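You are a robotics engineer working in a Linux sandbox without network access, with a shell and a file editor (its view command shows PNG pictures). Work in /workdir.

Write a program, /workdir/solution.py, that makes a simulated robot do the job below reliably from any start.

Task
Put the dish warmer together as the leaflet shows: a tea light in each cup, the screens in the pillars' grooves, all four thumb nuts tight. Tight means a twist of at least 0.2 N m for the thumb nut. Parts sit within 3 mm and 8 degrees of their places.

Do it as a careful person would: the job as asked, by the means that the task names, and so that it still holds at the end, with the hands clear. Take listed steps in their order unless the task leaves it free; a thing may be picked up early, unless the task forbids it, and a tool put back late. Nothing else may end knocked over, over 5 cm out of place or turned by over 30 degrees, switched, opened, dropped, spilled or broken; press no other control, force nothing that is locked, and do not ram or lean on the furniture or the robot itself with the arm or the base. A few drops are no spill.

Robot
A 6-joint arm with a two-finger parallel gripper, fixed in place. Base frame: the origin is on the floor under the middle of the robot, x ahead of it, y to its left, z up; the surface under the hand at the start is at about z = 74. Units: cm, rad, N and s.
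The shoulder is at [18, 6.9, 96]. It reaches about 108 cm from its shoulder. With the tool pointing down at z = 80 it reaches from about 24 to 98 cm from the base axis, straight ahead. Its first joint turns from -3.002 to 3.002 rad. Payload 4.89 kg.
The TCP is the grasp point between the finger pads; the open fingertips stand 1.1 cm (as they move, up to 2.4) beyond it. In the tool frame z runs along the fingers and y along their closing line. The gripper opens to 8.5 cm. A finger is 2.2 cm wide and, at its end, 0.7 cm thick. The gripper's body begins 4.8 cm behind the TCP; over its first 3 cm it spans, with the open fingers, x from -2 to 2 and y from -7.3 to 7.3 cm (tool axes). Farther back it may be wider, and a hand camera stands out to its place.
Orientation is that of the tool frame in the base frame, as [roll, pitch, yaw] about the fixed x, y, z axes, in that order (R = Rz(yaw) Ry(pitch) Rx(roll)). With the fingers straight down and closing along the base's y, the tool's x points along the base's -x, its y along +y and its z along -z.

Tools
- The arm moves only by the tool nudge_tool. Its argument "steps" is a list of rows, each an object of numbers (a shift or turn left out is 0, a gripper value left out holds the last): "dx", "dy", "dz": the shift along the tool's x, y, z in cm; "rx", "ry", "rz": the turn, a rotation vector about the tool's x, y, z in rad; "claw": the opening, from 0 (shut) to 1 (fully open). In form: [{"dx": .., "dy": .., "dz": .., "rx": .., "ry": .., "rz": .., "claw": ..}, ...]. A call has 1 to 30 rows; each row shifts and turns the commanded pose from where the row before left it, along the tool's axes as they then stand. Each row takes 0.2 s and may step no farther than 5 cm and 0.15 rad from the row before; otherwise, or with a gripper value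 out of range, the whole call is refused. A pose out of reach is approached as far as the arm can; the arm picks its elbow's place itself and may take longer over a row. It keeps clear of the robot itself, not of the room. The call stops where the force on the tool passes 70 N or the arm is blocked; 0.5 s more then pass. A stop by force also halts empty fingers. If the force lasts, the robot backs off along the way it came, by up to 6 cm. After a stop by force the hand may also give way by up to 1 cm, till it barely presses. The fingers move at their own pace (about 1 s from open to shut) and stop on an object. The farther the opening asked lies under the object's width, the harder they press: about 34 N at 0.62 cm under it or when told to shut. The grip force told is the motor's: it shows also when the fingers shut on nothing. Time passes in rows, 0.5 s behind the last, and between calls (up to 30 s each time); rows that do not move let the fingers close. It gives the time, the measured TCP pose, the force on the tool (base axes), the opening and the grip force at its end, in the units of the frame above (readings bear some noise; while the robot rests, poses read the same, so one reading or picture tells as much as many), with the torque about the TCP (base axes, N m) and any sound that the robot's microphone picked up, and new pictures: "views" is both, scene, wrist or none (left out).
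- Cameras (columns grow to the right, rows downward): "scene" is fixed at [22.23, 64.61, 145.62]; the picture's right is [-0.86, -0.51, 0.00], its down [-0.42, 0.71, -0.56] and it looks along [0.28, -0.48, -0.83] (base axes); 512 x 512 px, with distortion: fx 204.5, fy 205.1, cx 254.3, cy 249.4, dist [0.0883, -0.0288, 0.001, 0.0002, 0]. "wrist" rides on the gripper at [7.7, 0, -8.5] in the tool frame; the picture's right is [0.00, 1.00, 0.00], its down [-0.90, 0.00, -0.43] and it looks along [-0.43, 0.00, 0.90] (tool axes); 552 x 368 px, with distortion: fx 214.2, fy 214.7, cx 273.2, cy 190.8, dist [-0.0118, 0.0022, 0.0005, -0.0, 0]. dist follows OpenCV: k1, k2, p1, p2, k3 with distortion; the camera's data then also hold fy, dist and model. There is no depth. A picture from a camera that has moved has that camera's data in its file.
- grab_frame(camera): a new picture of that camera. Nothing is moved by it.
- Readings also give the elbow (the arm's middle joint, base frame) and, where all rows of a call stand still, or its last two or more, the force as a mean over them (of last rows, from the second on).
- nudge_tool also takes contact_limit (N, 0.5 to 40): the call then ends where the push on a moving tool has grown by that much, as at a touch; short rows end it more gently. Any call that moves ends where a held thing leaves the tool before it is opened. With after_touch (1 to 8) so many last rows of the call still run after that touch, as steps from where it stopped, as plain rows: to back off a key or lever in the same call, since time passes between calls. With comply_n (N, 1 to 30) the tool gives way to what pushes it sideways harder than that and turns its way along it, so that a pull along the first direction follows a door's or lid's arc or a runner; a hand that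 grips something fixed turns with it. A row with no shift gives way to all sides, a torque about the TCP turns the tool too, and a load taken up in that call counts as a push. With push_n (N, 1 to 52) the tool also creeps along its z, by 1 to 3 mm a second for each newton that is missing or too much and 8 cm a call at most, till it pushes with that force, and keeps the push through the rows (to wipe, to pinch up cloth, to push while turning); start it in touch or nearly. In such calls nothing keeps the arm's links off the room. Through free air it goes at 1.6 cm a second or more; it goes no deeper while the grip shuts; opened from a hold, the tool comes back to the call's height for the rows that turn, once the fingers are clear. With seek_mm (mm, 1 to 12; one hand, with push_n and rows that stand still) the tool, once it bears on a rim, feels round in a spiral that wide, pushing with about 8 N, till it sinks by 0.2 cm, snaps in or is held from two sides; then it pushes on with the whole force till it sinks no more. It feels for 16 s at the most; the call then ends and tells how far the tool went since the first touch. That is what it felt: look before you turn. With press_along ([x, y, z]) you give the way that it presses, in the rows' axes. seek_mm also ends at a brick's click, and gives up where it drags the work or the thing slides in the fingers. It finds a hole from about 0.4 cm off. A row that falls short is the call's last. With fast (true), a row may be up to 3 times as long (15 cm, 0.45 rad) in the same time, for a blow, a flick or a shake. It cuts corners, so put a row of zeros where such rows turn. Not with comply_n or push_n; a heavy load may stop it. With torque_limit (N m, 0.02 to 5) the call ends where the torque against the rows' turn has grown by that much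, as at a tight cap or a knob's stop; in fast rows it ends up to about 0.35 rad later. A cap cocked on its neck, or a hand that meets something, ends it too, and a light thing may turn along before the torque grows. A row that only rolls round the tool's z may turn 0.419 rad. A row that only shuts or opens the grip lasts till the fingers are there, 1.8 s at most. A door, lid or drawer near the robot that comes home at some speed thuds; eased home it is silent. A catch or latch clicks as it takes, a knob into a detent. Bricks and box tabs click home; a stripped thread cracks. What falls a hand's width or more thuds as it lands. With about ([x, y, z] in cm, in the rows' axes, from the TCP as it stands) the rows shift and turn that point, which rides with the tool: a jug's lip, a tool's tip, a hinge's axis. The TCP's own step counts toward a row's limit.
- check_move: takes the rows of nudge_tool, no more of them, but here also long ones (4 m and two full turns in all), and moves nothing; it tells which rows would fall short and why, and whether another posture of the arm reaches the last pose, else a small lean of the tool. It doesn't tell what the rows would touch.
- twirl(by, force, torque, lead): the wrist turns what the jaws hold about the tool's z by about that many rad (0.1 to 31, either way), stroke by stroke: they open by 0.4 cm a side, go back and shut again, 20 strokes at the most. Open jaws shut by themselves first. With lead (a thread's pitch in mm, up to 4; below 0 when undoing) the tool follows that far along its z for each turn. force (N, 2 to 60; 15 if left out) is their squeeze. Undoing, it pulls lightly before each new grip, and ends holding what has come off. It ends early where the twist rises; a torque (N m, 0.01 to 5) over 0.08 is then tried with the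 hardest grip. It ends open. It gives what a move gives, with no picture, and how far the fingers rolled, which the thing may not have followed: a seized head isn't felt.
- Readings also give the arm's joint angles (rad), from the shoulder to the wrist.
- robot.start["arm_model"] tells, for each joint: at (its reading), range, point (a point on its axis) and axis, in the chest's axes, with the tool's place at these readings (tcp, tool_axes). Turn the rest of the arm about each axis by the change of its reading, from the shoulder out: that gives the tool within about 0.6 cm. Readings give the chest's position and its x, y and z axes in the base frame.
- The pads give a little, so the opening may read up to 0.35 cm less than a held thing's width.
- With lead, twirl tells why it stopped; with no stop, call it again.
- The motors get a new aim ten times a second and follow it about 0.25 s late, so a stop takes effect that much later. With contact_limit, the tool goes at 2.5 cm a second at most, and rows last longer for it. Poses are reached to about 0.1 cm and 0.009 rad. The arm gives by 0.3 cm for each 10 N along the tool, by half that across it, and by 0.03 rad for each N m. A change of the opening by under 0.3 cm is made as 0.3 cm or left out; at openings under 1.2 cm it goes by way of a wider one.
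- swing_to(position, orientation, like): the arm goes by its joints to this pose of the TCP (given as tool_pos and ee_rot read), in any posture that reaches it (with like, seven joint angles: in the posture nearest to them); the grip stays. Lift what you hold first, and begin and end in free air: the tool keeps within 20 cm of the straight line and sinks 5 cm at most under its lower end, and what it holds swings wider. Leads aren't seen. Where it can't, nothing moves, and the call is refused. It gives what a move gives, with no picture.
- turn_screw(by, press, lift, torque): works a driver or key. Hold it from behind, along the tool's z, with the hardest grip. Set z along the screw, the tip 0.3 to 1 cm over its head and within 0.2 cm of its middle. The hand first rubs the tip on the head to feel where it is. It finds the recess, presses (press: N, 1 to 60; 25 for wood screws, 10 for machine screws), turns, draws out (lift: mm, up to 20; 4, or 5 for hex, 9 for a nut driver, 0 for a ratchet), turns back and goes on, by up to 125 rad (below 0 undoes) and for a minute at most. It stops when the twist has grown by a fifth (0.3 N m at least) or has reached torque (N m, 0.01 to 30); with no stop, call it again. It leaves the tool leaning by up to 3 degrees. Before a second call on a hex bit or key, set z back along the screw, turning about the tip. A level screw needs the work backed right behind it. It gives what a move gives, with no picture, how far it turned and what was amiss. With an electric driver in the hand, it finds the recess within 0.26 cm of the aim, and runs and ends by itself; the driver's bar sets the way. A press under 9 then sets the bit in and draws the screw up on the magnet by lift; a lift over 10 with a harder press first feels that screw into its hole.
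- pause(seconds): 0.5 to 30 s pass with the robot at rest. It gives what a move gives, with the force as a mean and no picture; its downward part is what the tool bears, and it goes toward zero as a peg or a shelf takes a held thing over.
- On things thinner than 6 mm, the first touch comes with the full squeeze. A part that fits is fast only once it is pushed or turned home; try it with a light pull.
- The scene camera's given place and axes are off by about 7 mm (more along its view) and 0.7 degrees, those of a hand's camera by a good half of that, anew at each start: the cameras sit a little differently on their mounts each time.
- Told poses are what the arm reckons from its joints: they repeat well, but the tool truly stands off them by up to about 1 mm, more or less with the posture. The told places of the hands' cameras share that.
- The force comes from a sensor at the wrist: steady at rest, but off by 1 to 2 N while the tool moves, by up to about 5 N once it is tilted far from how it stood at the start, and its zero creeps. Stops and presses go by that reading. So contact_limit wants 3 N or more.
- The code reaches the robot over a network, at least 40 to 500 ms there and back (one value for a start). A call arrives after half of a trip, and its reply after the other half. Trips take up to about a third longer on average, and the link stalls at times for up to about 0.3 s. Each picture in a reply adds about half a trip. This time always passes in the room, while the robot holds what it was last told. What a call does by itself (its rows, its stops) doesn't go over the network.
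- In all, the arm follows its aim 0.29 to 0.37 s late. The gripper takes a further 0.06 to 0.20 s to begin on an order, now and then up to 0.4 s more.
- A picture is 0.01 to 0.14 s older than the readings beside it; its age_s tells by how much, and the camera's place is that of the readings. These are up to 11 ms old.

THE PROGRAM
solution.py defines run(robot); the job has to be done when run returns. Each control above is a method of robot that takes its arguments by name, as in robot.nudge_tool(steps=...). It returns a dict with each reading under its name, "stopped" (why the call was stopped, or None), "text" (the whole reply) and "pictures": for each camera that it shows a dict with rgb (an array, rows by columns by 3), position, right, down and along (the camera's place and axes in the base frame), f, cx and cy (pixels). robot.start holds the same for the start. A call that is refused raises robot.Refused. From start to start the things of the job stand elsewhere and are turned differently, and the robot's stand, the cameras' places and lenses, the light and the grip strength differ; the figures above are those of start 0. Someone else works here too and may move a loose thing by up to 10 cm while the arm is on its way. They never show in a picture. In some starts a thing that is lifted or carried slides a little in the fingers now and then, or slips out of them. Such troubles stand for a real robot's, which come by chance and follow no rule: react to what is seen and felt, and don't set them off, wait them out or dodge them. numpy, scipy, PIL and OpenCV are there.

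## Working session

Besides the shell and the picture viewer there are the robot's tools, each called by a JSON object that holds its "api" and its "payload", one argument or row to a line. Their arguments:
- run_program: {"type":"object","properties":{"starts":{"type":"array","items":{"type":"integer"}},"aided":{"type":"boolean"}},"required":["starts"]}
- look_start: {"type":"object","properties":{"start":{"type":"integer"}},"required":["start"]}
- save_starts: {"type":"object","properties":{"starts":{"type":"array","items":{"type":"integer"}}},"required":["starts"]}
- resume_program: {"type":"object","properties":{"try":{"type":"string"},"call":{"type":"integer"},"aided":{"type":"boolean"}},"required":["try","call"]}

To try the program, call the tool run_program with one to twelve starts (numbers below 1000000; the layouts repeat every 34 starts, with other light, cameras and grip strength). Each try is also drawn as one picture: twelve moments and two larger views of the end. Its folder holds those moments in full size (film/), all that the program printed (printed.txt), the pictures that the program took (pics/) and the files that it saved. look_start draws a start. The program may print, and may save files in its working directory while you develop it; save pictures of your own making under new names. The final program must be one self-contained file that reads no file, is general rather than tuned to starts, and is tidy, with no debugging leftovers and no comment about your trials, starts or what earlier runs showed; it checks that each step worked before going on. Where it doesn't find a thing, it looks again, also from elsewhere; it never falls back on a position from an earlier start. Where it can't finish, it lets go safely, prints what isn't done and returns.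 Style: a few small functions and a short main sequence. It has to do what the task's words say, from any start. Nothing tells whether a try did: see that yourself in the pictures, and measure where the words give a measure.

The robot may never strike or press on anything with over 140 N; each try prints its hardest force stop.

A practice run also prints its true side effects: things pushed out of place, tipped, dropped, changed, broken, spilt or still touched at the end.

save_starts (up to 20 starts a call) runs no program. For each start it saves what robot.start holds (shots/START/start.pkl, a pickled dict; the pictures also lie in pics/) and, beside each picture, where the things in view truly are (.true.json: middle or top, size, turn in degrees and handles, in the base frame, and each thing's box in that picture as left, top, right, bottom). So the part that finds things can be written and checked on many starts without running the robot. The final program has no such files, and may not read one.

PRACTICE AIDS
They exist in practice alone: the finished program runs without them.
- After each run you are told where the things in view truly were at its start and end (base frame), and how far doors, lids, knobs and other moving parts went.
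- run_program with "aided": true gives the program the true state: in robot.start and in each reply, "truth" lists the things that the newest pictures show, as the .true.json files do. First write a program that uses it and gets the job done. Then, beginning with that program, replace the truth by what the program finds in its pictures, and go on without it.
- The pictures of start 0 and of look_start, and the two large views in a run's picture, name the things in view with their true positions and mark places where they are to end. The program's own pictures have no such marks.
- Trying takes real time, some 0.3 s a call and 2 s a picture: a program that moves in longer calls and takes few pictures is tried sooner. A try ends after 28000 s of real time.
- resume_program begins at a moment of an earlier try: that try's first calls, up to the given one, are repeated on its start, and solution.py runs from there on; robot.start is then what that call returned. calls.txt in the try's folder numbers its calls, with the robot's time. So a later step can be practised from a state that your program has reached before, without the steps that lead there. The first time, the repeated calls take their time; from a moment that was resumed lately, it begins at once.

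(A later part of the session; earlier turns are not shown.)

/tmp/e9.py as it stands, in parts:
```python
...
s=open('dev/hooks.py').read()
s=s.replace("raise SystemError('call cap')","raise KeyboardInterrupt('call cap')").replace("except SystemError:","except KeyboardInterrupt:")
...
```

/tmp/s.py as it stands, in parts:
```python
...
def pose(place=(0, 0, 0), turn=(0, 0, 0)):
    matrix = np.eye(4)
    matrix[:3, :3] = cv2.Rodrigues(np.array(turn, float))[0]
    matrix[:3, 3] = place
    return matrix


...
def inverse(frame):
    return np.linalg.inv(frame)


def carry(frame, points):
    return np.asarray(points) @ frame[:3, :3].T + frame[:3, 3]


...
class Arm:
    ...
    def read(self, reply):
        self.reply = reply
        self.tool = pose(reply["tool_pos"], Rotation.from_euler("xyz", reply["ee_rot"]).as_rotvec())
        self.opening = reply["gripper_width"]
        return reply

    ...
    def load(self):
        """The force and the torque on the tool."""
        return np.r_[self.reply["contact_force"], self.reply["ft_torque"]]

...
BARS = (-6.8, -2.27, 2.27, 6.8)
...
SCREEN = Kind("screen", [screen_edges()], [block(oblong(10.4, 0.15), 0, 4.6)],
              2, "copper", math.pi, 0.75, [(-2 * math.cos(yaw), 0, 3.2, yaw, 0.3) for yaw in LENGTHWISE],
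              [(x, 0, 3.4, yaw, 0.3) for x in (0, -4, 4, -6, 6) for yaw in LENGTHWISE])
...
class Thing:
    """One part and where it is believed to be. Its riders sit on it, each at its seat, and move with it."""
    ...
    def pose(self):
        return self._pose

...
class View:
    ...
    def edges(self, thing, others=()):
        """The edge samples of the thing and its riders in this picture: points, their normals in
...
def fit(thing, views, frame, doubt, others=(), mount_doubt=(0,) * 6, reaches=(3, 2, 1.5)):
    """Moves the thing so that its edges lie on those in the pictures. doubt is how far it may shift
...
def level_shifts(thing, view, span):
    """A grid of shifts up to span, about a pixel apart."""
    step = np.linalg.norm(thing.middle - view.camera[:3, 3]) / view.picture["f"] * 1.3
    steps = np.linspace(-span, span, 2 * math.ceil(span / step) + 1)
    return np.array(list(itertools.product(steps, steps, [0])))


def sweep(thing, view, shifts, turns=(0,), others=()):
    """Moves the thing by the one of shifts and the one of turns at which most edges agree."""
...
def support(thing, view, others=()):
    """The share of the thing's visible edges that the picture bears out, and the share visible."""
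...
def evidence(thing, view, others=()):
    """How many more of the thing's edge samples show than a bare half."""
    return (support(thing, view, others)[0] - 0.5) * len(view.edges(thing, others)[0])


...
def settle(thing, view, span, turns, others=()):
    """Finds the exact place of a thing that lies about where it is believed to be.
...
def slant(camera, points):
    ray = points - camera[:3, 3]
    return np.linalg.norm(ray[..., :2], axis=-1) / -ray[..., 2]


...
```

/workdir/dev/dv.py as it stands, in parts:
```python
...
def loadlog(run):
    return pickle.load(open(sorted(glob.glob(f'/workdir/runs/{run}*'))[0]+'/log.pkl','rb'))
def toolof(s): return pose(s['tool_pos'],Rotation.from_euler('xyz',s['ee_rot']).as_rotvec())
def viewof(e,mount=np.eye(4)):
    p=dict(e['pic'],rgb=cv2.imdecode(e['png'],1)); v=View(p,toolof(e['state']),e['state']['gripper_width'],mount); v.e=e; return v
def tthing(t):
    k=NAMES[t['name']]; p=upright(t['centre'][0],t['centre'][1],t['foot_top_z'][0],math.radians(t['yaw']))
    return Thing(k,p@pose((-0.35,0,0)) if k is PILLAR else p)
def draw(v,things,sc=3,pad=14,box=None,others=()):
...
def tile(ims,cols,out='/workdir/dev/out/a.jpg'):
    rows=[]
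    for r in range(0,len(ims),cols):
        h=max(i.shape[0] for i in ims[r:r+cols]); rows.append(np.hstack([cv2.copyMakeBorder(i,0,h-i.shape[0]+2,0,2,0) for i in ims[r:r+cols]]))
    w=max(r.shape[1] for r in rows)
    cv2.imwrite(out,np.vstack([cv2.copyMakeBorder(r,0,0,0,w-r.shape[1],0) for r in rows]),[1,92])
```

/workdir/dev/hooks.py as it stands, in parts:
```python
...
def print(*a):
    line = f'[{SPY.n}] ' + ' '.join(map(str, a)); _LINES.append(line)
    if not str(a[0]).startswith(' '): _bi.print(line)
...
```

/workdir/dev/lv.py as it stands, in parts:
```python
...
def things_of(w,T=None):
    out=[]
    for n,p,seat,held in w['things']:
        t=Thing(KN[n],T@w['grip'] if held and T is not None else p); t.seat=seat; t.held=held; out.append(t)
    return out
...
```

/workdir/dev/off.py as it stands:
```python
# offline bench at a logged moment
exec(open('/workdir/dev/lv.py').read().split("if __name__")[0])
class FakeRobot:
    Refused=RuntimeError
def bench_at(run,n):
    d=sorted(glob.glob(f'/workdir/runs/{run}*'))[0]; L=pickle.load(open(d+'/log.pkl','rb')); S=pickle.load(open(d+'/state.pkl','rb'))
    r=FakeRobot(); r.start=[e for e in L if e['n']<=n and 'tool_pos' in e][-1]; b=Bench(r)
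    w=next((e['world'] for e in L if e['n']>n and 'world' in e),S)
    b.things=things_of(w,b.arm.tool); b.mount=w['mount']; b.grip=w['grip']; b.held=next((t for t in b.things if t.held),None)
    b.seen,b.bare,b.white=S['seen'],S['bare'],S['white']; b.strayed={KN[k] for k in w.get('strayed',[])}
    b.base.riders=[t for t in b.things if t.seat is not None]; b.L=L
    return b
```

```bash
cd /workdir && cat dev/src/d_view.py; sed -n 140,215p dev/src/c_parts.py; cat dev/dv.py | head -40
```

```text
# ---------------------------------------------------------------- pictures

def ramp(value, zero, one):
    return np.clip((value - zero) / (one - zero), 0, 1)


def sample(image, pixels):
    if not pixels.size:
        return np.zeros(pixels.shape[:-1] + image.shape[2:])
    flat = np.asarray(pixels, np.float32).reshape(-1, pixels.shape[-2], 2)
    found = cv2.remap(image, flat, None, cv2.INTER_LINEAR)
    return found.reshape(pixels.shape[:-1] + image.shape[2:])


def colour_masks(log, clear):
    """How well each pixel matches each colour, judged against the pale blue of the table."""
    def shades(image):
        return image[..., 0] - image[..., 2], image[..., 1] - image[..., ::2].mean(-1), image.mean(-1)
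    warm, green, light = shades(log)
    blue = (clear > 0) & (abs(warm + 0.3) < 0.24) & (abs(green - 0.03) < 0.1)
    table = np.median(log[blue], axis=0) if blue.sum() > 500 else np.median(log[clear > 0], axis=0) + (-0.1, 0, 0.1)
    warm, green, light = shades(log - table)
    copper = ramp(warm, 0.7, 1.1) * ramp(green, -0.35, -0.2)
    return {"table": ramp(abs(warm), 0.17, 0.1) * ramp(abs(green), 0.12, 0.07),
            "teal": ramp(warm, 0.05, -0.15) * ramp(green, 0.08, 0.18),
            "pale": ramp(warm, 0.07, 0.16) * ramp(warm, 0.8, 0.6) * ramp(light, -0.5, -0.25),
            "brass": ramp(warm, 0.45, 0.8) * ramp(green, -0.05, 0.08),
            "copper": copper,
            "rust": copper * ramp(warm / 2 - green, 0.5, 0.65),
            "red": ramp(warm, 0.7, 1.1) * ramp(green, -0.2, -0.35),
            "dark": ramp(light, -0.3, -0.6) * ramp(warm, 0.12, 0.22) * ramp(warm, 1.0, 0.8)}


def edge_field(log):
    """The strength of the edge at each pixel, as a vector at twice the angle of its normal."""
    slope = (cv2.Sobel(log, cv2.CV_32F, 1, 0) + 1j * cv2.Sobel(log, cv2.CV_32F, 0, 1)) / 8
    doubled = (slope * slope).mean(2)
    doubled /= abs(doubled) + 0.03 ** 2
    return np.dstack([doubled.real, doubled.imag]).astype(np.float32)


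class View:
    """A picture of the wrist camera. mount is the camera's true pose relative to the told one."""

    def __init__(self, picture, tool, opening, mount):
        self.picture, self.tool = picture, tool
        self.told = pose(picture["position"])
        self.told[:3, :3] = Rotation.from_matrix(np.c_[picture["right"], picture["down"], picture["along"]]).as_matrix()
        self.camera = self.told @ mount
        rgb = picture["rgb"].astype(np.float32)
        self.light = (rgb / 255) ** 2.2
        self.clear = np.zeros(rgb.shape[:2], np.float32)
        self.clear[3:-3, 3:-3] = 1
        for box in hand_boxes(opening)[:7]:
            corners = self.project(carry(tool, list(itertools.product(*box.T))))
            cv2.fillConvexPoly(self.clear, cv2.convexHull(corners.round().astype(np.int32)), 0)
        log = np.log(cv2.GaussianBlur(rgb, (0, 0), 0.8) + 6)
        self.masks, self.field = colour_masks(log, self.clear), edge_field(log)

    def project(self, points, camera=None):
        local = carry(inverse(self.camera if camera is None else camera), points)
        x, y = (local[..., i] / np.maximum(local[..., 2], 0.01) for i in (0, 1))
        k1, k2, p1, p2, k3 = self.picture["dist"]
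        r = np.minimum(x * x + y * y, 4)
        radial = 1 + r * (k1 + r * (k2 + r * k3))
        bent = np.stack([x * radial + 2 * p1 * x * y + p2 * (r + 2 * x * x),
                         y * radial + 2 * p2 * x * y + p1 * (r + 2 * y * y)], -1)
        return bent * (self.picture["f"], self.picture["fy"]) + (self.picture["cx"] - 0.5, self.picture["cy"] - 0.5)

    def hidden(self, points, things):
        """Which points lie behind a block of one of the things."""
        covered = np.zeros(len(points), bool)
        for thing in things:
            to_part = inverse(thing.pose)
            start = carry(to_part, points)[:, None]
            ray = carry(to_part, self.camera[:3, 3]) - start + 1e-9
            low, high = ((thing.kind.blocks[:, i] + inset - start) / ray for i, inset in ((0, 0.04), (1, -0.04)))
            enter, leave = np.minimum(low, high).max(2), np.maximum(low, high).min(2)
            covered |= ((enter < leave) & (leave > 0) & (enter < 1)).any(1)
        return covered

    def outline(self, thing):
        """Points on the edges that face the camera, each with a second point a little along its edge.
        Edges at the thing's foot are lost in the shadow there."""
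        edges = thing.kind.edges
        eye = carry(inverse(thing.pose), self.camera[:3, 3]) - edges[:, :3]
        first, second = ((eye * edges[:, i:i + 3]).sum(1) > 0 for i in (6, 9))
        edges = edges[(first != second) | (first & second & (edges[:, 12] > 0))]
        pairs = carry(thing.pose, np.stack([edges[:, :3], edges[:, :3] + 0.01 * edges[:, 3:6]], 1))
        return pairs[thing.held | (thing.kind is SHEET or thing.kind is SCREEN and thing.fallen) | (pairs[:, 0, 2] > thing.floor + 0.4)]

    def edges(self, thing, others=()):
        """The edge samples of the thing and its riders in this picture: points, their normals in
        the picture, and the share of them that nothing else covers."""
        pairs = np.vstack([self.outline(thing), *(self.outline(rider)[::3] for rider in thing.riders)])
        pairs = pairs[~self.hidden(pairs[:, 0], [thing, *thing.riders])]
        points, pixels = pairs[:, 0], self.project(pairs)
        tangents = pixels[:, 1] - pixels[:, 0]
        normals = tangents[:, ::-1] * (1, -1) / (np.linalg.norm(tangents, axis=1, keepdims=True) + 1e-9)
        shown = (sample(self.clear, pixels[:, 0]) > 0.9) & ~self.hidden(points, others)
        return points[shown], normals[shown], shown.sum() / max(len(shown), 1)

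    def nearest_edges(self, pixels, normals, reach):
        """For each pixel, how far along its normal the likeliest edge lies, and that edge's contrast."""
        steps = np.arange(-reach - 1, reach + 1.01, 0.25)
        lines = pixels[:, None] + steps[:, None] * normals[:, None]
        along = (normals[:, ::-1] * (1, -1))[:, None]
        profile = sum(sample(self.light, lines + k * along) for k in (-1, 0, 1)) / 3
        profile = cv2.GaussianBlur(profile, (5, 1), 1.2)
        slope = np.linalg.norm(profile[:, 4:] - profile[:, :-4], axis=2)
        contrast = (slope / (np.linalg.norm(profile[:, 2:-2], axis=2) + 0.03))[:, 1:-1]
        before, here, after = slope[:, :-2], slope[:, 1:-1], slope[:, 2:]
        contrast = contrast * ((here >= after) & (here > before))
        offsets = steps[3:-3] + 0.125 * (after - before) / np.maximum(2 * here - before - after, 1e-6)
        best = np.arange(len(pixels)), np.argmax(contrast * np.exp(-(steps[3:-3] / reach) ** 2), axis=1)
        return np.clip(offsets[best], -reach, reach), contrast[best]


def nudged(frame, change):
    """The motion that shifts and turns by change, in the axes of frame."""
    return frame @ pose(change[:3], change[3:]) @ inverse(frame)


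def fit(thing, views, frame, doubt, others=(), mount_doubt=(0,) * 6, reaches=(3, 2, 1.5)):
    """Moves the thing so that its edges lie on those in the pictures. doubt is how far it may shift
    and turn in the axes of frame. With mount_doubt the camera's mount is corrected too."""
    doubt = np.r_[doubt, mount_doubt]
    probes = np.diag(doubt)[doubt > 0] * 1e-3
    start, cameras, total = thing.pose, [view.camera for view in views], np.zeros(len(probes))
    for reach in reaches:
        found = []
        for view in views:
            points, normals, _ = view.edges(thing, others)
            if len(points):
                pixels = view.project(points)
                moves = [view.project(carry(nudged(frame, p[:6]), points), view.camera @ pose(p[6:9], p[9:])) - pixels
                         for p in probes]
                found.append(np.c_[(*view.nearest_edges(pixels, normals, reach), (moves * normals).sum(2).T * 1e3)])
        if not found:
            return
        found = np.vstack(found)
        offsets, contrast, slopes = found[:, 0], found[:, 1], found[:, 2:]
        step = np.zeros(len(probes))
        for width in np.geomspace(reach, 0.5, 6):
            weights = ramp(contrast, 0.03, 0.2) / (1 + ((offsets - slopes @ step) / width) ** 2) ** 2 / 0.5 ** 2
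            step = np.linalg.solve(slopes.T * weights @ slopes + np.eye(len(step)), slopes.T * weights @ offsets - total)
        total += step
        change = total @ probes * 1e3
        thing.pose = nudged(frame, change[:6]) @ start
        for view, camera in zip(views, cameras):
            view.camera = camera @ pose(change[6:9], change[9:])


        points = carry(pose(turn=turn), kind.points)
        length, width, height = np.ptp(points, axis=0)
        self.pose, self.levels = pose((lift - points[:, 2].min()) * UP, turn), lift + height * np.array(levels)
        period = kind.period if abs(self.pose[2, 2]) > 0.99 else 2 * math.pi
        self.yaws, self.turns = [0.0], np.arange(0, period + 0.01, math.pi / 18)
        if max(length / width, width / length) > 1.5:
            self.yaws = np.arange(0, math.pi, 0.08 if kind.large else 0.2)
        if kind.large:
            self.turns = np.linspace(-0.09, 0.09, 7)


FLIPPED, ON_EDGE, ON_BACK, ON_SIDE = (math.pi, 0, 0), (0, math.pi / 2, 0), (0, -math.pi / 2, 0), (math.pi / 2, 0, 0)
UPRIGHT_FACE = (0.3, 0.6, 0.9)
RESTS = {BASE: [Rest(BASE, levels=(0.1,))],
         GRATE: [Rest(GRATE, levels=(0.3,))],
         SCREEN: [Rest(SCREEN, levels=UPRIGHT_FACE, lift=0.6), Rest(SCREEN, ON_SIDE, lift=0.5)],
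         CUP: [Rest(CUP, levels=(0.7,)), Rest(CUP, FLIPPED), Rest(CUP, ON_EDGE, UPRIGHT_FACE)],
         TEA: [Rest(TEA), Rest(TEA, ON_EDGE, (0.8,))],
         NUT: [Rest(NUT), Rest(NUT, FLIPPED), Rest(NUT, ON_EDGE, UPRIGHT_FACE)],
         PILLAR: [Rest(PILLAR, turn) for turn in ((0, 0, 0), ON_EDGE, ON_BACK, ON_SIDE)]}


class Thing:
    """One part and where it is believed to be. Its riders sit on it, each at its seat, and move with it."""

    def __init__(self, kind, at):
        self.kind, self.seat, self.held, self.riders = kind, None, False, []
        self.pose = self.home = at

    @property
    def pose(self):
        return self._pose

    @pose.setter
    def pose(self, at):
        self._pose = at
        for rider in self.riders:
            rider.pose = at @ rider.seat

    @property
    def middle(self):
        return carry(self.pose, self.kind.middle)

    @property
    def points(self):
        return carry(self.pose, self.kind.points)

    @property
    def floor(self):
        return self.points[:, 2].min()

    @property
    def up(self):
        """The way up, in the part's own axes."""
        return self.pose[2, :3]

    @property
    def fallen(self):
        return bool(self.up[2] < 0.9)

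    @property
    def sure(self):
        """The share of its edges that must show; fewer do on a part that has fallen over."""
        return 0.5 if self.fallen else self.kind.sure

    def turned_over(self):
        return Thing(self.kind, self.pose @ pose(self.kind.size[2] * UP, FLIPPED))

    def gap(self, points):
        """How far the points lie outside the thing's bounds, seen from above."""
        level = np.array(points, float)
        level[..., 2] = self.middle[2]
        outside = abs(carry(inverse(self.pose), level) - self.kind.middle) - self.kind.size / 2
        return np.linalg.norm(np.maximum(outside, 0), axis=-1)


import sys,pickle,glob,time,math
import numpy as np,cv2
np.set_printoptions(precision=3,suppress=True,linewidth=170)
for _f in sorted(glob.glob('/workdir/dev/src/[a-z]_*.py')): exec(compile(open(_f).read(),_f,'exec'))
NAMES={'candle cup':CUP,'tea light':TEA,'grooved pillar':PILLAR,'wind screen':SCREEN,'top grate':GRATE,'thumb nut':NUT,'warmer base':BASE}
def loadlog(run):
    return pickle.load(open(sorted(glob.glob(f'/workdir/runs/{run}*'))[0]+'/log.pkl','rb'))
def toolof(s): return pose(s['tool_pos'],Rotation.from_euler('xyz',s['ee_rot']).as_rotvec())
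def viewof(e,mount=np.eye(4)):
    p=dict(e['pic'],rgb=cv2.imdecode(e['png'],1)); v=View(p,toolof(e['state']),e['state']['gripper_width'],mount); v.e=e; return v
def tthing(t):
    k=NAMES[t['name']]; p=upright(t['centre'][0],t['centre'][1],t['foot_top_z'][0],math.radians(t['yaw']))
    return Thing(k,p@pose((-0.35,0,0)) if k is PILLAR else p)
def draw(v,things,sc=3,pad=14,box=None,others=()):
    uv=[v.project(v.edges(t,others)[0]) for t in things]; uv=np.vstack(uv+[np.zeros((0,2))]); h,w=v.clear.shape
    if box is None:
        if len(uv)==0: box=(0,0,w,h)
        else: box=(*np.clip(uv.min(0)-pad,0,[w-2,h-2]).astype(int),*np.clip(uv.max(0)+pad,2,[w,h]).astype(int))
    x0,y0,x1,y1=box
    im=cv2.resize(v.picture['rgb'][y0:y1,x0:x1,::-1],None,fx=sc,fy=sc,interpolation=cv2.INTER_CUBIC)
    for p in uv: cv2.circle(im,tuple(((p-[x0,y0]+.5)*sc-.5).round().astype(int).tolist()),1 if sc>2 else 0,(0,255,0),-1)
    return im
def tile(ims,cols,out='/workdir/dev/out/a.jpg'):
    rows=[]
    for r in range(0,len(ims),cols):
        h=max(i.shape[0] for i in ims[r:r+cols]); rows.append(np.hstack([cv2.copyMakeBorder(i,0,h-i.shape[0]+2,0,2,0) for i in ims[r:r+cols]]))
    w=max(r.shape[1] for r in rows)
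    cv2.imwrite(out,np.vstack([cv2.copyMakeBorder(r,0,0,0,w-r.shape[1],0) for r in rows]),[1,92])
```

```bash
cd /workdir && cat > /tmp/h.py <<'E'
exec(open('/workdir/dev/off.py').read())
L=loadlog('057_start88')
tr=[t for e in L[:30] for t in e.get('truth',[]) if t['name']=='wind screen']
seen=[]
for t in tr:
    if all(math.dist(t['centre'],s['centre'])>1 for s in seen): seen.append(t)
TS=[tthing(t) for t in seen]; print([t.pose[:3,3] for t in TS])
last=None
for e in L:
    if 'world' in e and e['n']<215:
        S=[p for n,p,seat,held in e['world']['things'] if n=='screen']
        o=[min((inverse(t.pose)@p for t in TS),key=lambda d:abs(d[1,3]))[:2,3].round(1).tolist() for p in S]
        if o!=last: print(e['n'],e['stack'][-2:],o)
        last=o
E
python /tmp/h.py; grep -n "seat cup" runs/057_start21/*.txt | head; ls runs/057_start21; python - <<'E'
exec(open('/workdir/dev/off.py').read())
L=loadlog('057_start21')
for e in L:
    if 76<=e['n']<=92 and e.get('truth'):
        b=[t for t in e['truth'] if t['name']=='warmer base']; 
        if b:
            B=tthing(b[0]).pose
            print(e['n'],[carry(inverse(B),t['centre']).round(2) for t in e['truth'] if t['name']=='candle cup' and math.dist(t['centre'],b[0]['centre'])<9])
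E
```

```text
[array([ 83.4, -14.1,  74.6]), array([ 79.9, -17.7,  74.6])]
1 ['get_bearings', 'survey'] []
2 ['get_bearings', 'survey'] [[-4.7, 0.4]]
6 ['get_bearings', 'survey'] [[-5.7, 0.4]]
11 ['get_bearings', 'calibrate'] [[-5.5, 0.2], [-0.3, 0.0]]
22 ['take_one', 'take'] [[-5.4, 0.1], [0.1, 0.0]]
184 ['take', 'shut_on'] [[-6.9, 0.0], [0.1, 0.0]]
186 ['put_back', 'put_down'] [[-8.9, -0.0], [0.1, 0.0]]
191 ['put_down', 'let_go'] [[-4.5, 0.8], [0.1, 0.0]]
193 ['recover', 'look_again'] [[-4.5, 0.8], [0.1, -0.1]]
200 ['take_one', 'take'] [[-1.9, 0.7], [0.1, -0.1]]
201 ['take_one', 'take'] [[0.7, 0.6], [0.1, -0.1]]
202 ['take_one', 'take'] [[3.2, 0.5], [0.1, -0.1]]
205 ['take', 'shut_on'] [[4.4, 0.5], [0.1, -0.1]]
209 ['free_hand', 'let_go'] [[0.1, -0.1]]
212 ['search_screens', 'find_fallen'] [[0.1, 0.0]]
runs/057_start21/lines.txt:23:[79]   seat cup False [0.22 0.17 0.32] [ 0.085 -0.074  0.   ] 1.0
runs/057_start21/lines.txt:25:[80]   seat cup False [0.25 0.15 0.27] [ 0.068 -0.113 -0.   ] 1.0
runs/057_start21/lines.txt:27:[81]   seat cup False [0.21 0.18 0.29] [ 0.084 -0.071  0.   ] 1.0
runs/057_start21/lines.txt:29:[82]   seat cup False [0.24 0.13 0.28] [ 0.053 -0.104 -0.   ] 1.0
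runs/057_start21/lines.txt:31:[84]   seat cup False [0.18 0.12 0.38] [ 0.076 -0.082  0.   ] 1.0
runs/057_start21/lines.txt:35:[90]   seat cup False [-0.23  0.05  0.31] [ 0.016  0.088 -0.   ] 1.0
runs/057_start21/lines.txt:37:[91]   seat cup False [-0.24  0.05  0.31] [0.002 0.088 0.   ] 1.0
runs/057_start21/lines.txt:39:[92]   seat cup True [-0.25  0.01  0.23] [-0.021  0.081  0.   ] 1.0
runs/057_start21/lines.txt:46:[107]   seat cup True [0.01 0.03 0.01] [-0.011 -0.024  0.   ] 1.0
runs/057_start21/lines.txt:54:[132]   seat cup True [ 0.07 -0.05  0.01] [-0.021  0.006  0.   ] 1.0
calls.txt
film
film.png
lines.txt
log.pkl
pics
printed.txt
solution.py
state.pkl
76 [array([-7.  ,  0.02,  2.2 ])]
77 [array([-7.  ,  0.02,  2.2 ])]
78 [array([-7.  ,  0.02,  2.2 ])]
79 [array([-7.  ,  0.02,  2.2 ])]
80 [array([-7.  ,  0.02,  2.2 ])]
81 [array([-7.  ,  0.02,  2.2 ])]
82 [array([-7.  ,  0.02,  2.2 ])]
83 [array([-7.  ,  0.02,  2.2 ])]
84 [array([-7.  ,  0.02,  2.2 ])]
85 [array([-7.  ,  0.02,  2.2 ])]
86 [array([-7.  ,  0.02,  2.2 ])]
87 [array([-7.  ,  0.02,  2.2 ])]
88 [array([-7.  ,  0.02,  2.2 ])]
89 [array([-7.  ,  0.02,  2.2 ])]
90 [array([-7.  ,  0.02,  2.2 ])]
91 [array([-7.  ,  0.02,  2.2 ])]
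92 [array([-7.  ,  0.02,  2.2 ])]
```

```bash
cd /workdir && cat > /tmp/h2.py <<'E'
exec(open('/workdir/dev/off.py').read())
L=loadlog('057_start88')
tr=[t for e in L[:30] for t in e.get('truth',[]) if t['name']=='wind screen']
seen=[]
for t in tr:
    if all(math.dist(t['centre'],s['centre'])>1 for s in seen): seen.append(t)
TS=[tthing(t) for t in seen]
P=[e for e in L if 'png' in e and 'world' in e]
ims=[]
for i,e in enumerate(P):
    if e['n'] in (1,2,3,4,5,6,7,8,9,10,11,12,13,181):
        w=P[i+1]['world']; v=viewof(e,w['mount']); T=things_of(e['world'],v.tool)
        S=[t for t in things_of(w,v.tool) if t.kind is SCREEN]
        if not S: continue
        s=S[0]; true=min(TS,key=lambda t:abs((inverse(t.pose)@s.pose)[1,3])); oth=[t for t in T if t.kind is not SCREEN]+S[1:]
        row=[]
        for dx in (-6,-4,-2,0,2,4):
            t=Thing(SCREEN,true.pose@pose((dx,0,0))); sup=settle(t,v,2,np.linspace(-.04,.04,9),oth)
            row.append(f"{(inverse(true.pose)@t.pose)[0,3]:5.1f}/{sup[0]:.2f}/{evidence(t,v,oth):3.0f}")
        print(e['n'],round(float(slant(v.camera,true.middle)),2),round(v.edges(true,oth)[2],2),*row)
        if e['n'] in (1,2,5,181): ims.append(draw(v,[s],2,40,others=oth))
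tile(ims,4)
E
python /tmp/h2.py
grep -h "seat cup" runs/*/lines.txt | python -c "
import sys,re,numpy as np
R=[]
for l in sys.stdin:
    n=[float(x) for x in re.findall(r'-?\d+\.\d*',l.split('cup')[1])]
    if len(n)==7: R.append([('True' in l),np.hypot(n[0],n[1]),n[2],np.hypot(n[3],n[4])])
R=np.array(R); T=R[R[:,0]>0]; print(len(R),len(T))
for i in (1,2,3): print(np.percentile(T[:,i],[0,1,5,50,90,95,98,99,100]).round(3))
print(T[(T[:,2]>0.13)|(T[:,3]>0.06)].round(3))
"
```

```text
1 0.16 1.0  -4.8/0.79/ 23  -4.5/0.79/ 24  -0.8/0.37/-14  -0.8/0.37/-14  -0.7/0.80/ 32   3.3/0.34/-18
2 1.21 0.0  -6.0/0.00/ -0  -4.0/0.00/ -0  -2.0/0.00/ -0   0.0/0.00/ -0   2.0/0.00/ -0   4.0/0.00/ -0
3 1.18 0.75  -5.6/0.60/  5  -1.9/0.51/  1  -0.1/0.82/ 22  -0.1/0.81/ 21  -0.1/0.81/ 21   1.8/0.48/ -2
4 1.52 0.0  -6.0/0.00/ -0  -4.0/0.00/ -0  -2.0/0.00/ -0   0.0/0.00/ -0   2.0/0.00/ -0   4.0/0.00/ -0
5 0.49 0.87  -5.7/0.84/ 24  -0.9/0.92/ 39  -0.9/0.92/ 39  -0.9/0.92/ 39  -0.9/0.92/ 39   1.5/0.66/ 17
6 0.53 0.73  -5.2/0.48/ -1  -3.5/0.45/ -3  -0.2/0.99/ 23  -0.2/0.99/ 23  -0.2/0.99/ 23   1.6/0.66/  9
7 1.6 0.0  -6.0/0.00/ -0  -4.0/0.00/ -0  -2.0/0.00/ -0   0.0/0.00/ -0   2.0/0.00/ -0   4.0/0.00/ -0
8 1.64 0.0  -6.0/0.00/ -0  -4.0/0.00/ -0  -2.0/0.00/ -0   0.0/0.00/ -0   2.0/0.00/ -0   4.0/0.00/ -0
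9 0.84 0.63  -7.5/0.49/ -0  -1.2/0.96/ 26  -1.2/0.96/ 26  -1.2/0.77/ 16  -1.2/0.96/ 26   2.9/0.51/  0
10 0.54 1.0  -5.6/0.52/  3  -1.6/0.66/ 17  -0.4/0.77/ 29  -0.5/0.80/ 32  -0.4/0.78/ 30   1.0/0.62/ 13
11 0.64 1.0  -4.1/0.38/-11  -0.6/0.65/ 13  -0.2/0.76/ 24  -0.2/0.80/ 28  -0.2/0.75/ 23   4.8/0.40/ -8
12 0.61 1.0  -5.9/0.54/  4  -0.5/0.76/ 28  -0.3/0.73/ 25  -0.3/0.73/ 25  -0.3/0.73/ 25   1.4/0.61/ 12
13 1.06 0.68  -6.4/0.42/ -6  -1.3/0.56/  4  -0.1/0.90/ 26  -0.1/0.90/ 26  -0.1/0.90/ 26   5.2/0.59/  4
181 0.78 0.76  -6.9/0.62/ 13  -1.9/0.89/ 35  -0.9/0.98/ 41  -0.9/0.98/ 41  -0.9/0.98/ 41   2.5/0.81/ 23
274 203
[0.    0.01  0.014 0.051 0.085 0.098 0.106 0.12  0.25 ]
[-0.08  -0.07  -0.039  0.01   0.06   0.07   0.08   0.13   0.24 ]
[0.002 0.008 0.012 0.024 0.033 0.035 0.039 0.045 0.084]
[[1.    0.206 0.24  0.075]
 [1.    0.25  0.23  0.084]]
```

View /workdir/dev/out/a.jpg

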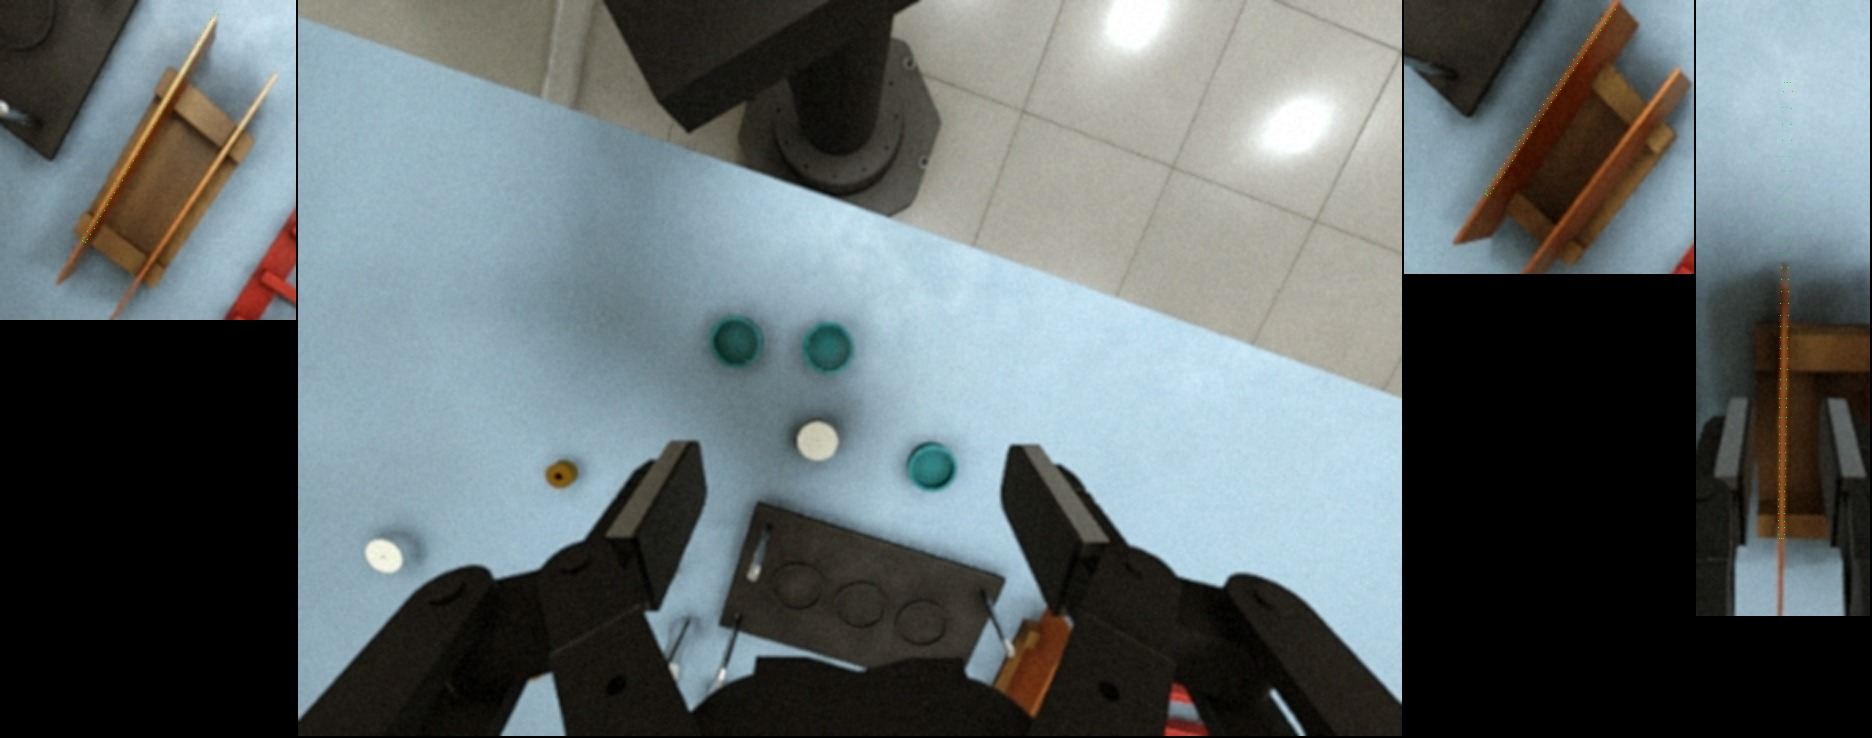

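```bash
cd /workdir && python - <<'E'
import glob,re,numpy as np
np.set_printoptions(precision=3,suppress=True,linewidth=170)
S={};H={}
for f in sorted(glob.glob('runs/0[2-5]*/lines.txt')):
    Ls=open(f).read().split('\n')
    for i,l in enumerate(Ls):
        m=re.match(r'\[\d+\]\s+seat (.*?) (True|False) (.*)',l)
        if m and m[2]=='True':
            n=[float(x) for x in re.findall(r'-?\d+\.\d*',m[3])]
            if len(n)==7: S.setdefault(m[1],[]).append([np.hypot(n[0],n[1]),abs(n[2]),np.hypot(n[3],n[4]),abs(n[5])])
        m=re.match(r'\[\d+\]\s+lower (.*?) -0.5 -> (\S+)',l)
        if m and 'lower' not in Ls[i+1]: H.setdefault(m[1],[]).append((float(m[2]),f[5:16]))
for k,v in S.items():
    v=np.array(v); print(k,len(v))
    for i,nm in enumerate(('xy','z','tilt','yaw')): print('   ',nm,np.percentile(v[:,i],[50,95,99]),np.sort(v[:,i])[-4:])
for k,v in H.items():
    h=np.array([a for a,b in v]); print(k,len(h),np.percentile(h,[0,5,50,90,95]),sorted(v)[-7:])
E
grep -B12 -m1 "seat cup False" runs/057_start21/lines.txt | cut -c1-150
cat > /tmp/h3.py <<'E'
exec(open('/workdir/dev/off.py').read())
import os
def settle2(thing, view, span, turns, others=()):
    options = [thing]+[Thing(thing.kind, thing.pose @ pose((bars * (BARS[1] - BARS[0]), 0, 0))) for bars in (-1, 1)]
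    for option in options:
        sweep(option, view, level_shifts(option, view, span), turns, others)
        fit(option, [view], pose(option.middle), (0.5, 0.5, 0, 0, 0, 0.1 * (len(turns) > 1)), others, reaches=(2, 1.5, 1.5))
    return options,[support(o,view,others) for o in options]
tot=0;t0=time.time()
for d in sorted(glob.glob('/workdir/runs/0[2-5]*/log.pkl'))[::-1][int(sys.argv[1])::2]:
    if time.time()-t0>100: break
    L=pickle.load(open(d,'rb'))
    seen=[]
    for t in [t for e in L[:30] for t in e.get('truth',[]) if t['name']=='wind screen']:
        if all(math.dist(t['centre'],s['centre'])>1 for s in seen): seen.append(t)
    if len(seen)!=2: continue
    TS=[tthing(t) for t in seen]; P=[e for e in L if 'png' in e and 'world' in e]; cnt=0
    for i,e in enumerate(P[:-1]):
        if not ('take' in e['stack'][-2:] or 'get_bearings' in e['stack']): continue
        try: T=things_of(e['world'],toolof(e['state']))
        except Exception: break
        if any(t.kind is SCREEN and (t.held or t.seat is not None) for t in T): break
        v=None
        for s in [t for t in T if t.kind is SCREEN and not t.fallen]:
            v=v or viewof(e,e['world']['mount']); oth=[t for t in T if t is not s]
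            if slant(v.camera,s.middle)>1 or v.edges(s,oth)[2]<0.7: continue
            if (e['n']*7+len(d))%3: continue
            true=min(TS,key=lambda t:abs((inverse(t.pose)@s.pose)[1,3]))
            O,sup=settle2(Thing(SCREEN,s.pose),v,2,np.linspace(-.04,.04,9),oth); k=int(np.argmax([x[0]+0.08*(j==0) for j,x in enumerate(sup)])); tot+=1
            dx=[(inverse(true.pose)@o.pose)[0,3] for o in O]
            if k and abs(dx[k]-dx[0])>0.5 or abs(dx[0])>1.6: print(d[14:25],e['n'],e['stack'][-1],k,np.round(dx,1),np.round(sup,2).tolist())
print('total',tot)
E
(python /tmp/h3.py 0 > /tmp/o0 & python /tmp/h3.py 1 > /tmp/o1; wait); cat /tmp/o0 /tmp/o1
```

```text
cup 203
    xy [0.051 0.098 0.12 ] [0.112 0.12  0.206 0.25 ]
    z [0.02 0.07 0.13] [0.11 0.13 0.23 0.24]
    tilt [0.024 0.035 0.045] [0.04  0.045 0.075 0.084]
    yaw [0. 0. 0.] [0. 0. 0. 0.]
tea light 192
    xy [0.114 0.195 0.265] [0.226 0.264 0.268 0.3  ]
    z [0.03 0.08 0.11] [0.1  0.11 0.11 0.13]
    tilt [0.031 0.04  0.047] [0.045 0.047 0.047 0.049]
    yaw [0. 0. 0.] [0. 0. 0. 0.]
pillar 249
    xy [0.08  0.162 0.25 ] [0.228 0.27  0.282 0.291]
    z [0.03  0.09  0.135] [0.13 0.14 0.15 0.17]
    tilt [0.01  0.024 0.036] [0.035 0.037 0.042 0.051]
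    yaw [0.007 0.023 0.049] [0.048 0.049 0.066 0.076]
screen 99
    xy [0.04  0.111 0.17 ] [0.12 0.15 0.17 0.18]
    z [0. 0. 0.] [0. 0. 0. 0.]
    tilt [0. 0. 0.] [0. 0. 0. 0.]
    yaw [0.002 0.007 0.01 ] [0.008 0.009 0.01  0.01 ]
grate 35
    xy [0.058 0.096 0.1  ] [0.092 0.095 0.1   0.1  ]
    z [0.03  0.043 0.057] [0.04 0.04 0.05 0.06]
    tilt [0.002 0.006 0.007] [0.005 0.006 0.006 0.007]
    yaw [0.002 0.005 0.006] [0.004 0.005 0.005 0.006]
thumb nut 129
    xy [0.036 0.083 0.113] [0.098 0.112 0.114 0.117]
    z [0.07 0.13 0.15] [0.14 0.15 0.15 0.18]
    tilt [0.012 0.028 0.036] [0.033 0.034 0.036 0.045]
    yaw [0. 0. 0.] [0. 0. 0. 0.]
cup 220 [-0.44 -0.11  0.01  0.05  0.07] [(0.08, '044_start64'), (0.09, '021_start1/'), (0.09, '022_start8/'), (0.09, '024_start8/'), (0.09, '041_start8/'), (0.12, '041_start8/'), (0.18, '057_start21')]
pillar 285 [-0.19 -0.06 -0.01  0.02  0.07] [(1.97, '027_start2/'), (1.97, '027_start2/'), (1.97, '027_start2/'), (1.97, '027_start2/'), (1.98, '027_start2/'), (2.17, '021_start0/'), (2.27, '021_start0/')]
screen 127 [-0.05  -0.04  -0.01   0.034  3.63 ] [(3.63, '031_start49'), (3.64, '031_start49'), (3.64, '031_start49'), (3.66, '031_start49'), (3.68, '031_start49'), (3.68, '031_start49'), (4.5, '031_start49')]
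grate 41 [0.   0.01 0.04 0.06 0.08] [(0.06, '028_start54'), (0.06, '044_start60'), (0.06, '045_start91'), (0.07, '045_start69'), (0.08, '026_start10'), (0.08, '044_start61'), (0.1, '021_start1/')]
[48]     lower cup 0.0 -> 0.44 True [-1.7, 1.4, -0.2] [-0.18, -0.11, 0.0]
[51]     lower cup 0.0 -> 0.45 True [-0.2, 1.9, 0.9] [-0.22, -0.17, -0.01]
[54]     lower cup 0.0 -> 0.39 True [-1.7, 1.4, 0.6] [-0.18, -0.18, 0.0]
[57]     lower cup 0.0 -> 0.37 True [-1.3, 1.2, 0.3] [-0.13, -0.06, 0.01]
[60]     lower cup 0.0 -> 0.41 True [-0.4, 1.0, 0.2] [-0.13, -0.13, 0.01]
[63]     lower cup 0.0 -> 0.41 True [-0.9, 2.4, 0.0] [-0.3, 0.02, 0.01]
[66]     lower cup 0.0 -> 0.43 True [-0.2, 1.3, 0.8] [-0.16, -0.12, 0.0]
[69]     lower cup 0.0 -> 0.23 True [-1.2, 1.4, 0.0] [-0.18, -0.07, -0.02]
[72]     lower cup 0.0 -> 0.42 True [-0.4, 1.2, 0.9] [-0.17, -0.03, 0.0]
[75]     lower cup 0.0 -> 0.2 True [-0.7, 1.3, 1.3] [-0.17, -0.14, 0.01]
[76]     lower cup -0.5 -> 0.18 True [0.3, 2.3, 1.1] [-0.18, -0.14, 0.02]
[79]     base [0.04 0.  ] -0.0009 [0.97 0.32]
[79]   seat cup False [0.22 0.17 0.32] [ 0.085 -0.074  0.   ] 1.0
057_start88 12 calibrate 1 [-5.9 -0.3 -7.6] [[0.54, 1.0], [0.82, 1.0], [0.48, 1.0]]
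057_start88 201 take 0 [ 3.2  4.8 -1. ] [[0.93, 0.87], [0.89, 0.81], [0.56, 1.0]]
041_start10 390 take 0 [-33.7 -36.3 -31.3] [[0.89, 1.0], [0.69, 1.0], [0.67, 1.0]]
041_start10 495 take 0 [-33.6 -37.5 -31.1] [[0.71, 1.0], [0.5, 0.89], [0.66, 1.0]]
041_start10 624 take 0 [-33.5 -37.1 -30.8] [[0.85, 1.0], [0.4, 1.0], [0.67, 1.0]]
041_start10 654 take 0 [-33.4 -37.1 -30.7] [[0.81, 1.0], [0.39, 1.0], [0.64, 1.0]]
041_start10 711 take 0 [-33.3 -37.1 -30.2] [[0.81, 1.0], [0.61, 1.0], [0.63, 1.0]]
041_start10 741 take 0 [-33.1 -36.8 -30.6] [[0.85, 1.0], [0.43, 1.0], [0.65, 1.0]]
041_start10 825 take 0 [-32.9 -33.9 -26.3] [[0.87, 1.0], [0.7, 1.0], [0.54, 0.85]]
022_start1/ 13 survey 1 [-1.1  1.5 -7.4] [[0.56, 1.0], [0.68, 1.0], [0.5, 1.0]]
020_start1/ 25 survey 2 [-0.3  2.8 -1.6] [[0.53, 1.0], [0.34, 1.0], [0.61, 1.0]]
total 90
053_start1/ 10 survey 0 [-39.9 -39.9 -40. ] [[0.39, 1.0], [0.43, 0.85], [0.39, 1.0]]
033_start1/ 10 calibrate 1 [-2.1 -0.5 -7.2] [[0.43, 1.0], [0.62, 1.0], [0.57, 0.74]]
033_start1/ 16 calibrate 1 [-5.3  0.5 -6.2] [[0.46, 1.0], [0.98, 0.63], [0.48, 0.71]]
027_start10 9 calibrate 1 [-1.1  0.  -5.3] [[0.64, 1.0], [0.73, 1.0], [0.54, 1.0]]
022_start12 300 take 0 [-2.4  2.7 -6.4] [[0.84, 1.0], [0.55, 1.0], [0.72, 0.85]]
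021_start7/ 250 take 1 [-7.8 -8.  -7.9] [[0.52, 1.0], [0.72, 1.0], [0.44, 0.85]]
total 74
```

```bash
cd /workdir && grep -H "lower cup 0.0 ->" runs/0[2-5]*/lines.txt | awk '{for(i=1;i<=NF;i++) if($i=="->") h=$(i+1); if (h>0.1 && h<0.33) print}' | cut -c1-130; grep -c "lower cup 0.0 ->" runs/0[2-5]*/lines.txt | awk -F: '$2>4' | head -20; sed -n 1,12p runs/057_start21/lines.txt | cut -c1-160; python dev/lv.py 057_start21 3 3 196,120,356,280 40-47 76-78
```

```text
runs/057_start21/lines.txt:[45]     lower cup 0.0 -> 0.29 True [-1.5, 1.1, 0.3] [-0.12, -0.16, -0.01]
runs/057_start21/lines.txt:[69]     lower cup 0.0 -> 0.23 True [-1.2, 1.4, 0.0] [-0.18, -0.07, -0.02]
runs/057_start21/lines.txt:[75]     lower cup 0.0 -> 0.2 True [-0.7, 1.3, 1.3] [-0.17, -0.14, 0.01]
runs/057_start24/lines.txt:[60]     lower cup 0.0 -> 0.31 True [-0.2, 0.8, -0.5] [-0.05, -0.01, 0.02]
runs/057_start24/lines.txt:[66]     lower cup 0.0 -> 0.23 True [-0.6, 0.2, -0.2] [0.01, -0.01, 0.02]
runs/057_start21/lines.txt:18
runs/057_start24/lines.txt:7
[26]     held [ 0.04 -0.02  0.01] [ 0. -0. -0.] [0.32 0.89] at [-0.   -0.    2.91]
[26]     base [-0.03  0.02] 0.0001 [0.94 0.33]
[27]     held [-0.04  0.01 -0.01] [ 0.    -0.001  0.   ] [0.36 0.89] at [-0.04  0.    2.9 ]
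[27]     base [ 0.02 -0.02] 0.0009 [0.9  0.26]
[30]     lower cup 0.0 -> 0.45 True [-1.0, 0.9, -0.1] [-0.12, -0.14, 0.0]
[33]     lower cup 0.0 -> 0.45 True [-0.5, 1.1, 0.6] [-0.13, -0.09, 0.0]
[36]     lower cup 0.0 -> 0.4 True [-0.5, 1.3, 0.9] [-0.16, -0.15, 0.01]
[39]     lower cup 0.0 -> 0.45 True [-1.1, 1.6, 1.2] [-0.2, -0.14, 0.0]
[42]     lower cup 0.0 -> 0.39 True [-0.6, 1.3, 1.5] [-0.16, -0.12, 0.01]
[45]     lower cup 0.0 -> 0.29 True [-1.5, 1.1, 0.3] [-0.12, -0.16, -0.01]
[48]     lower cup 0.0 -> 0.44 True [-1.7, 1.4, -0.2] [-0.18, -0.11, 0.0]
[51]     lower cup 0.0 -> 0.45 True [-0.2, 1.9, 0.9] [-0.22, -0.17, -0.01]
```

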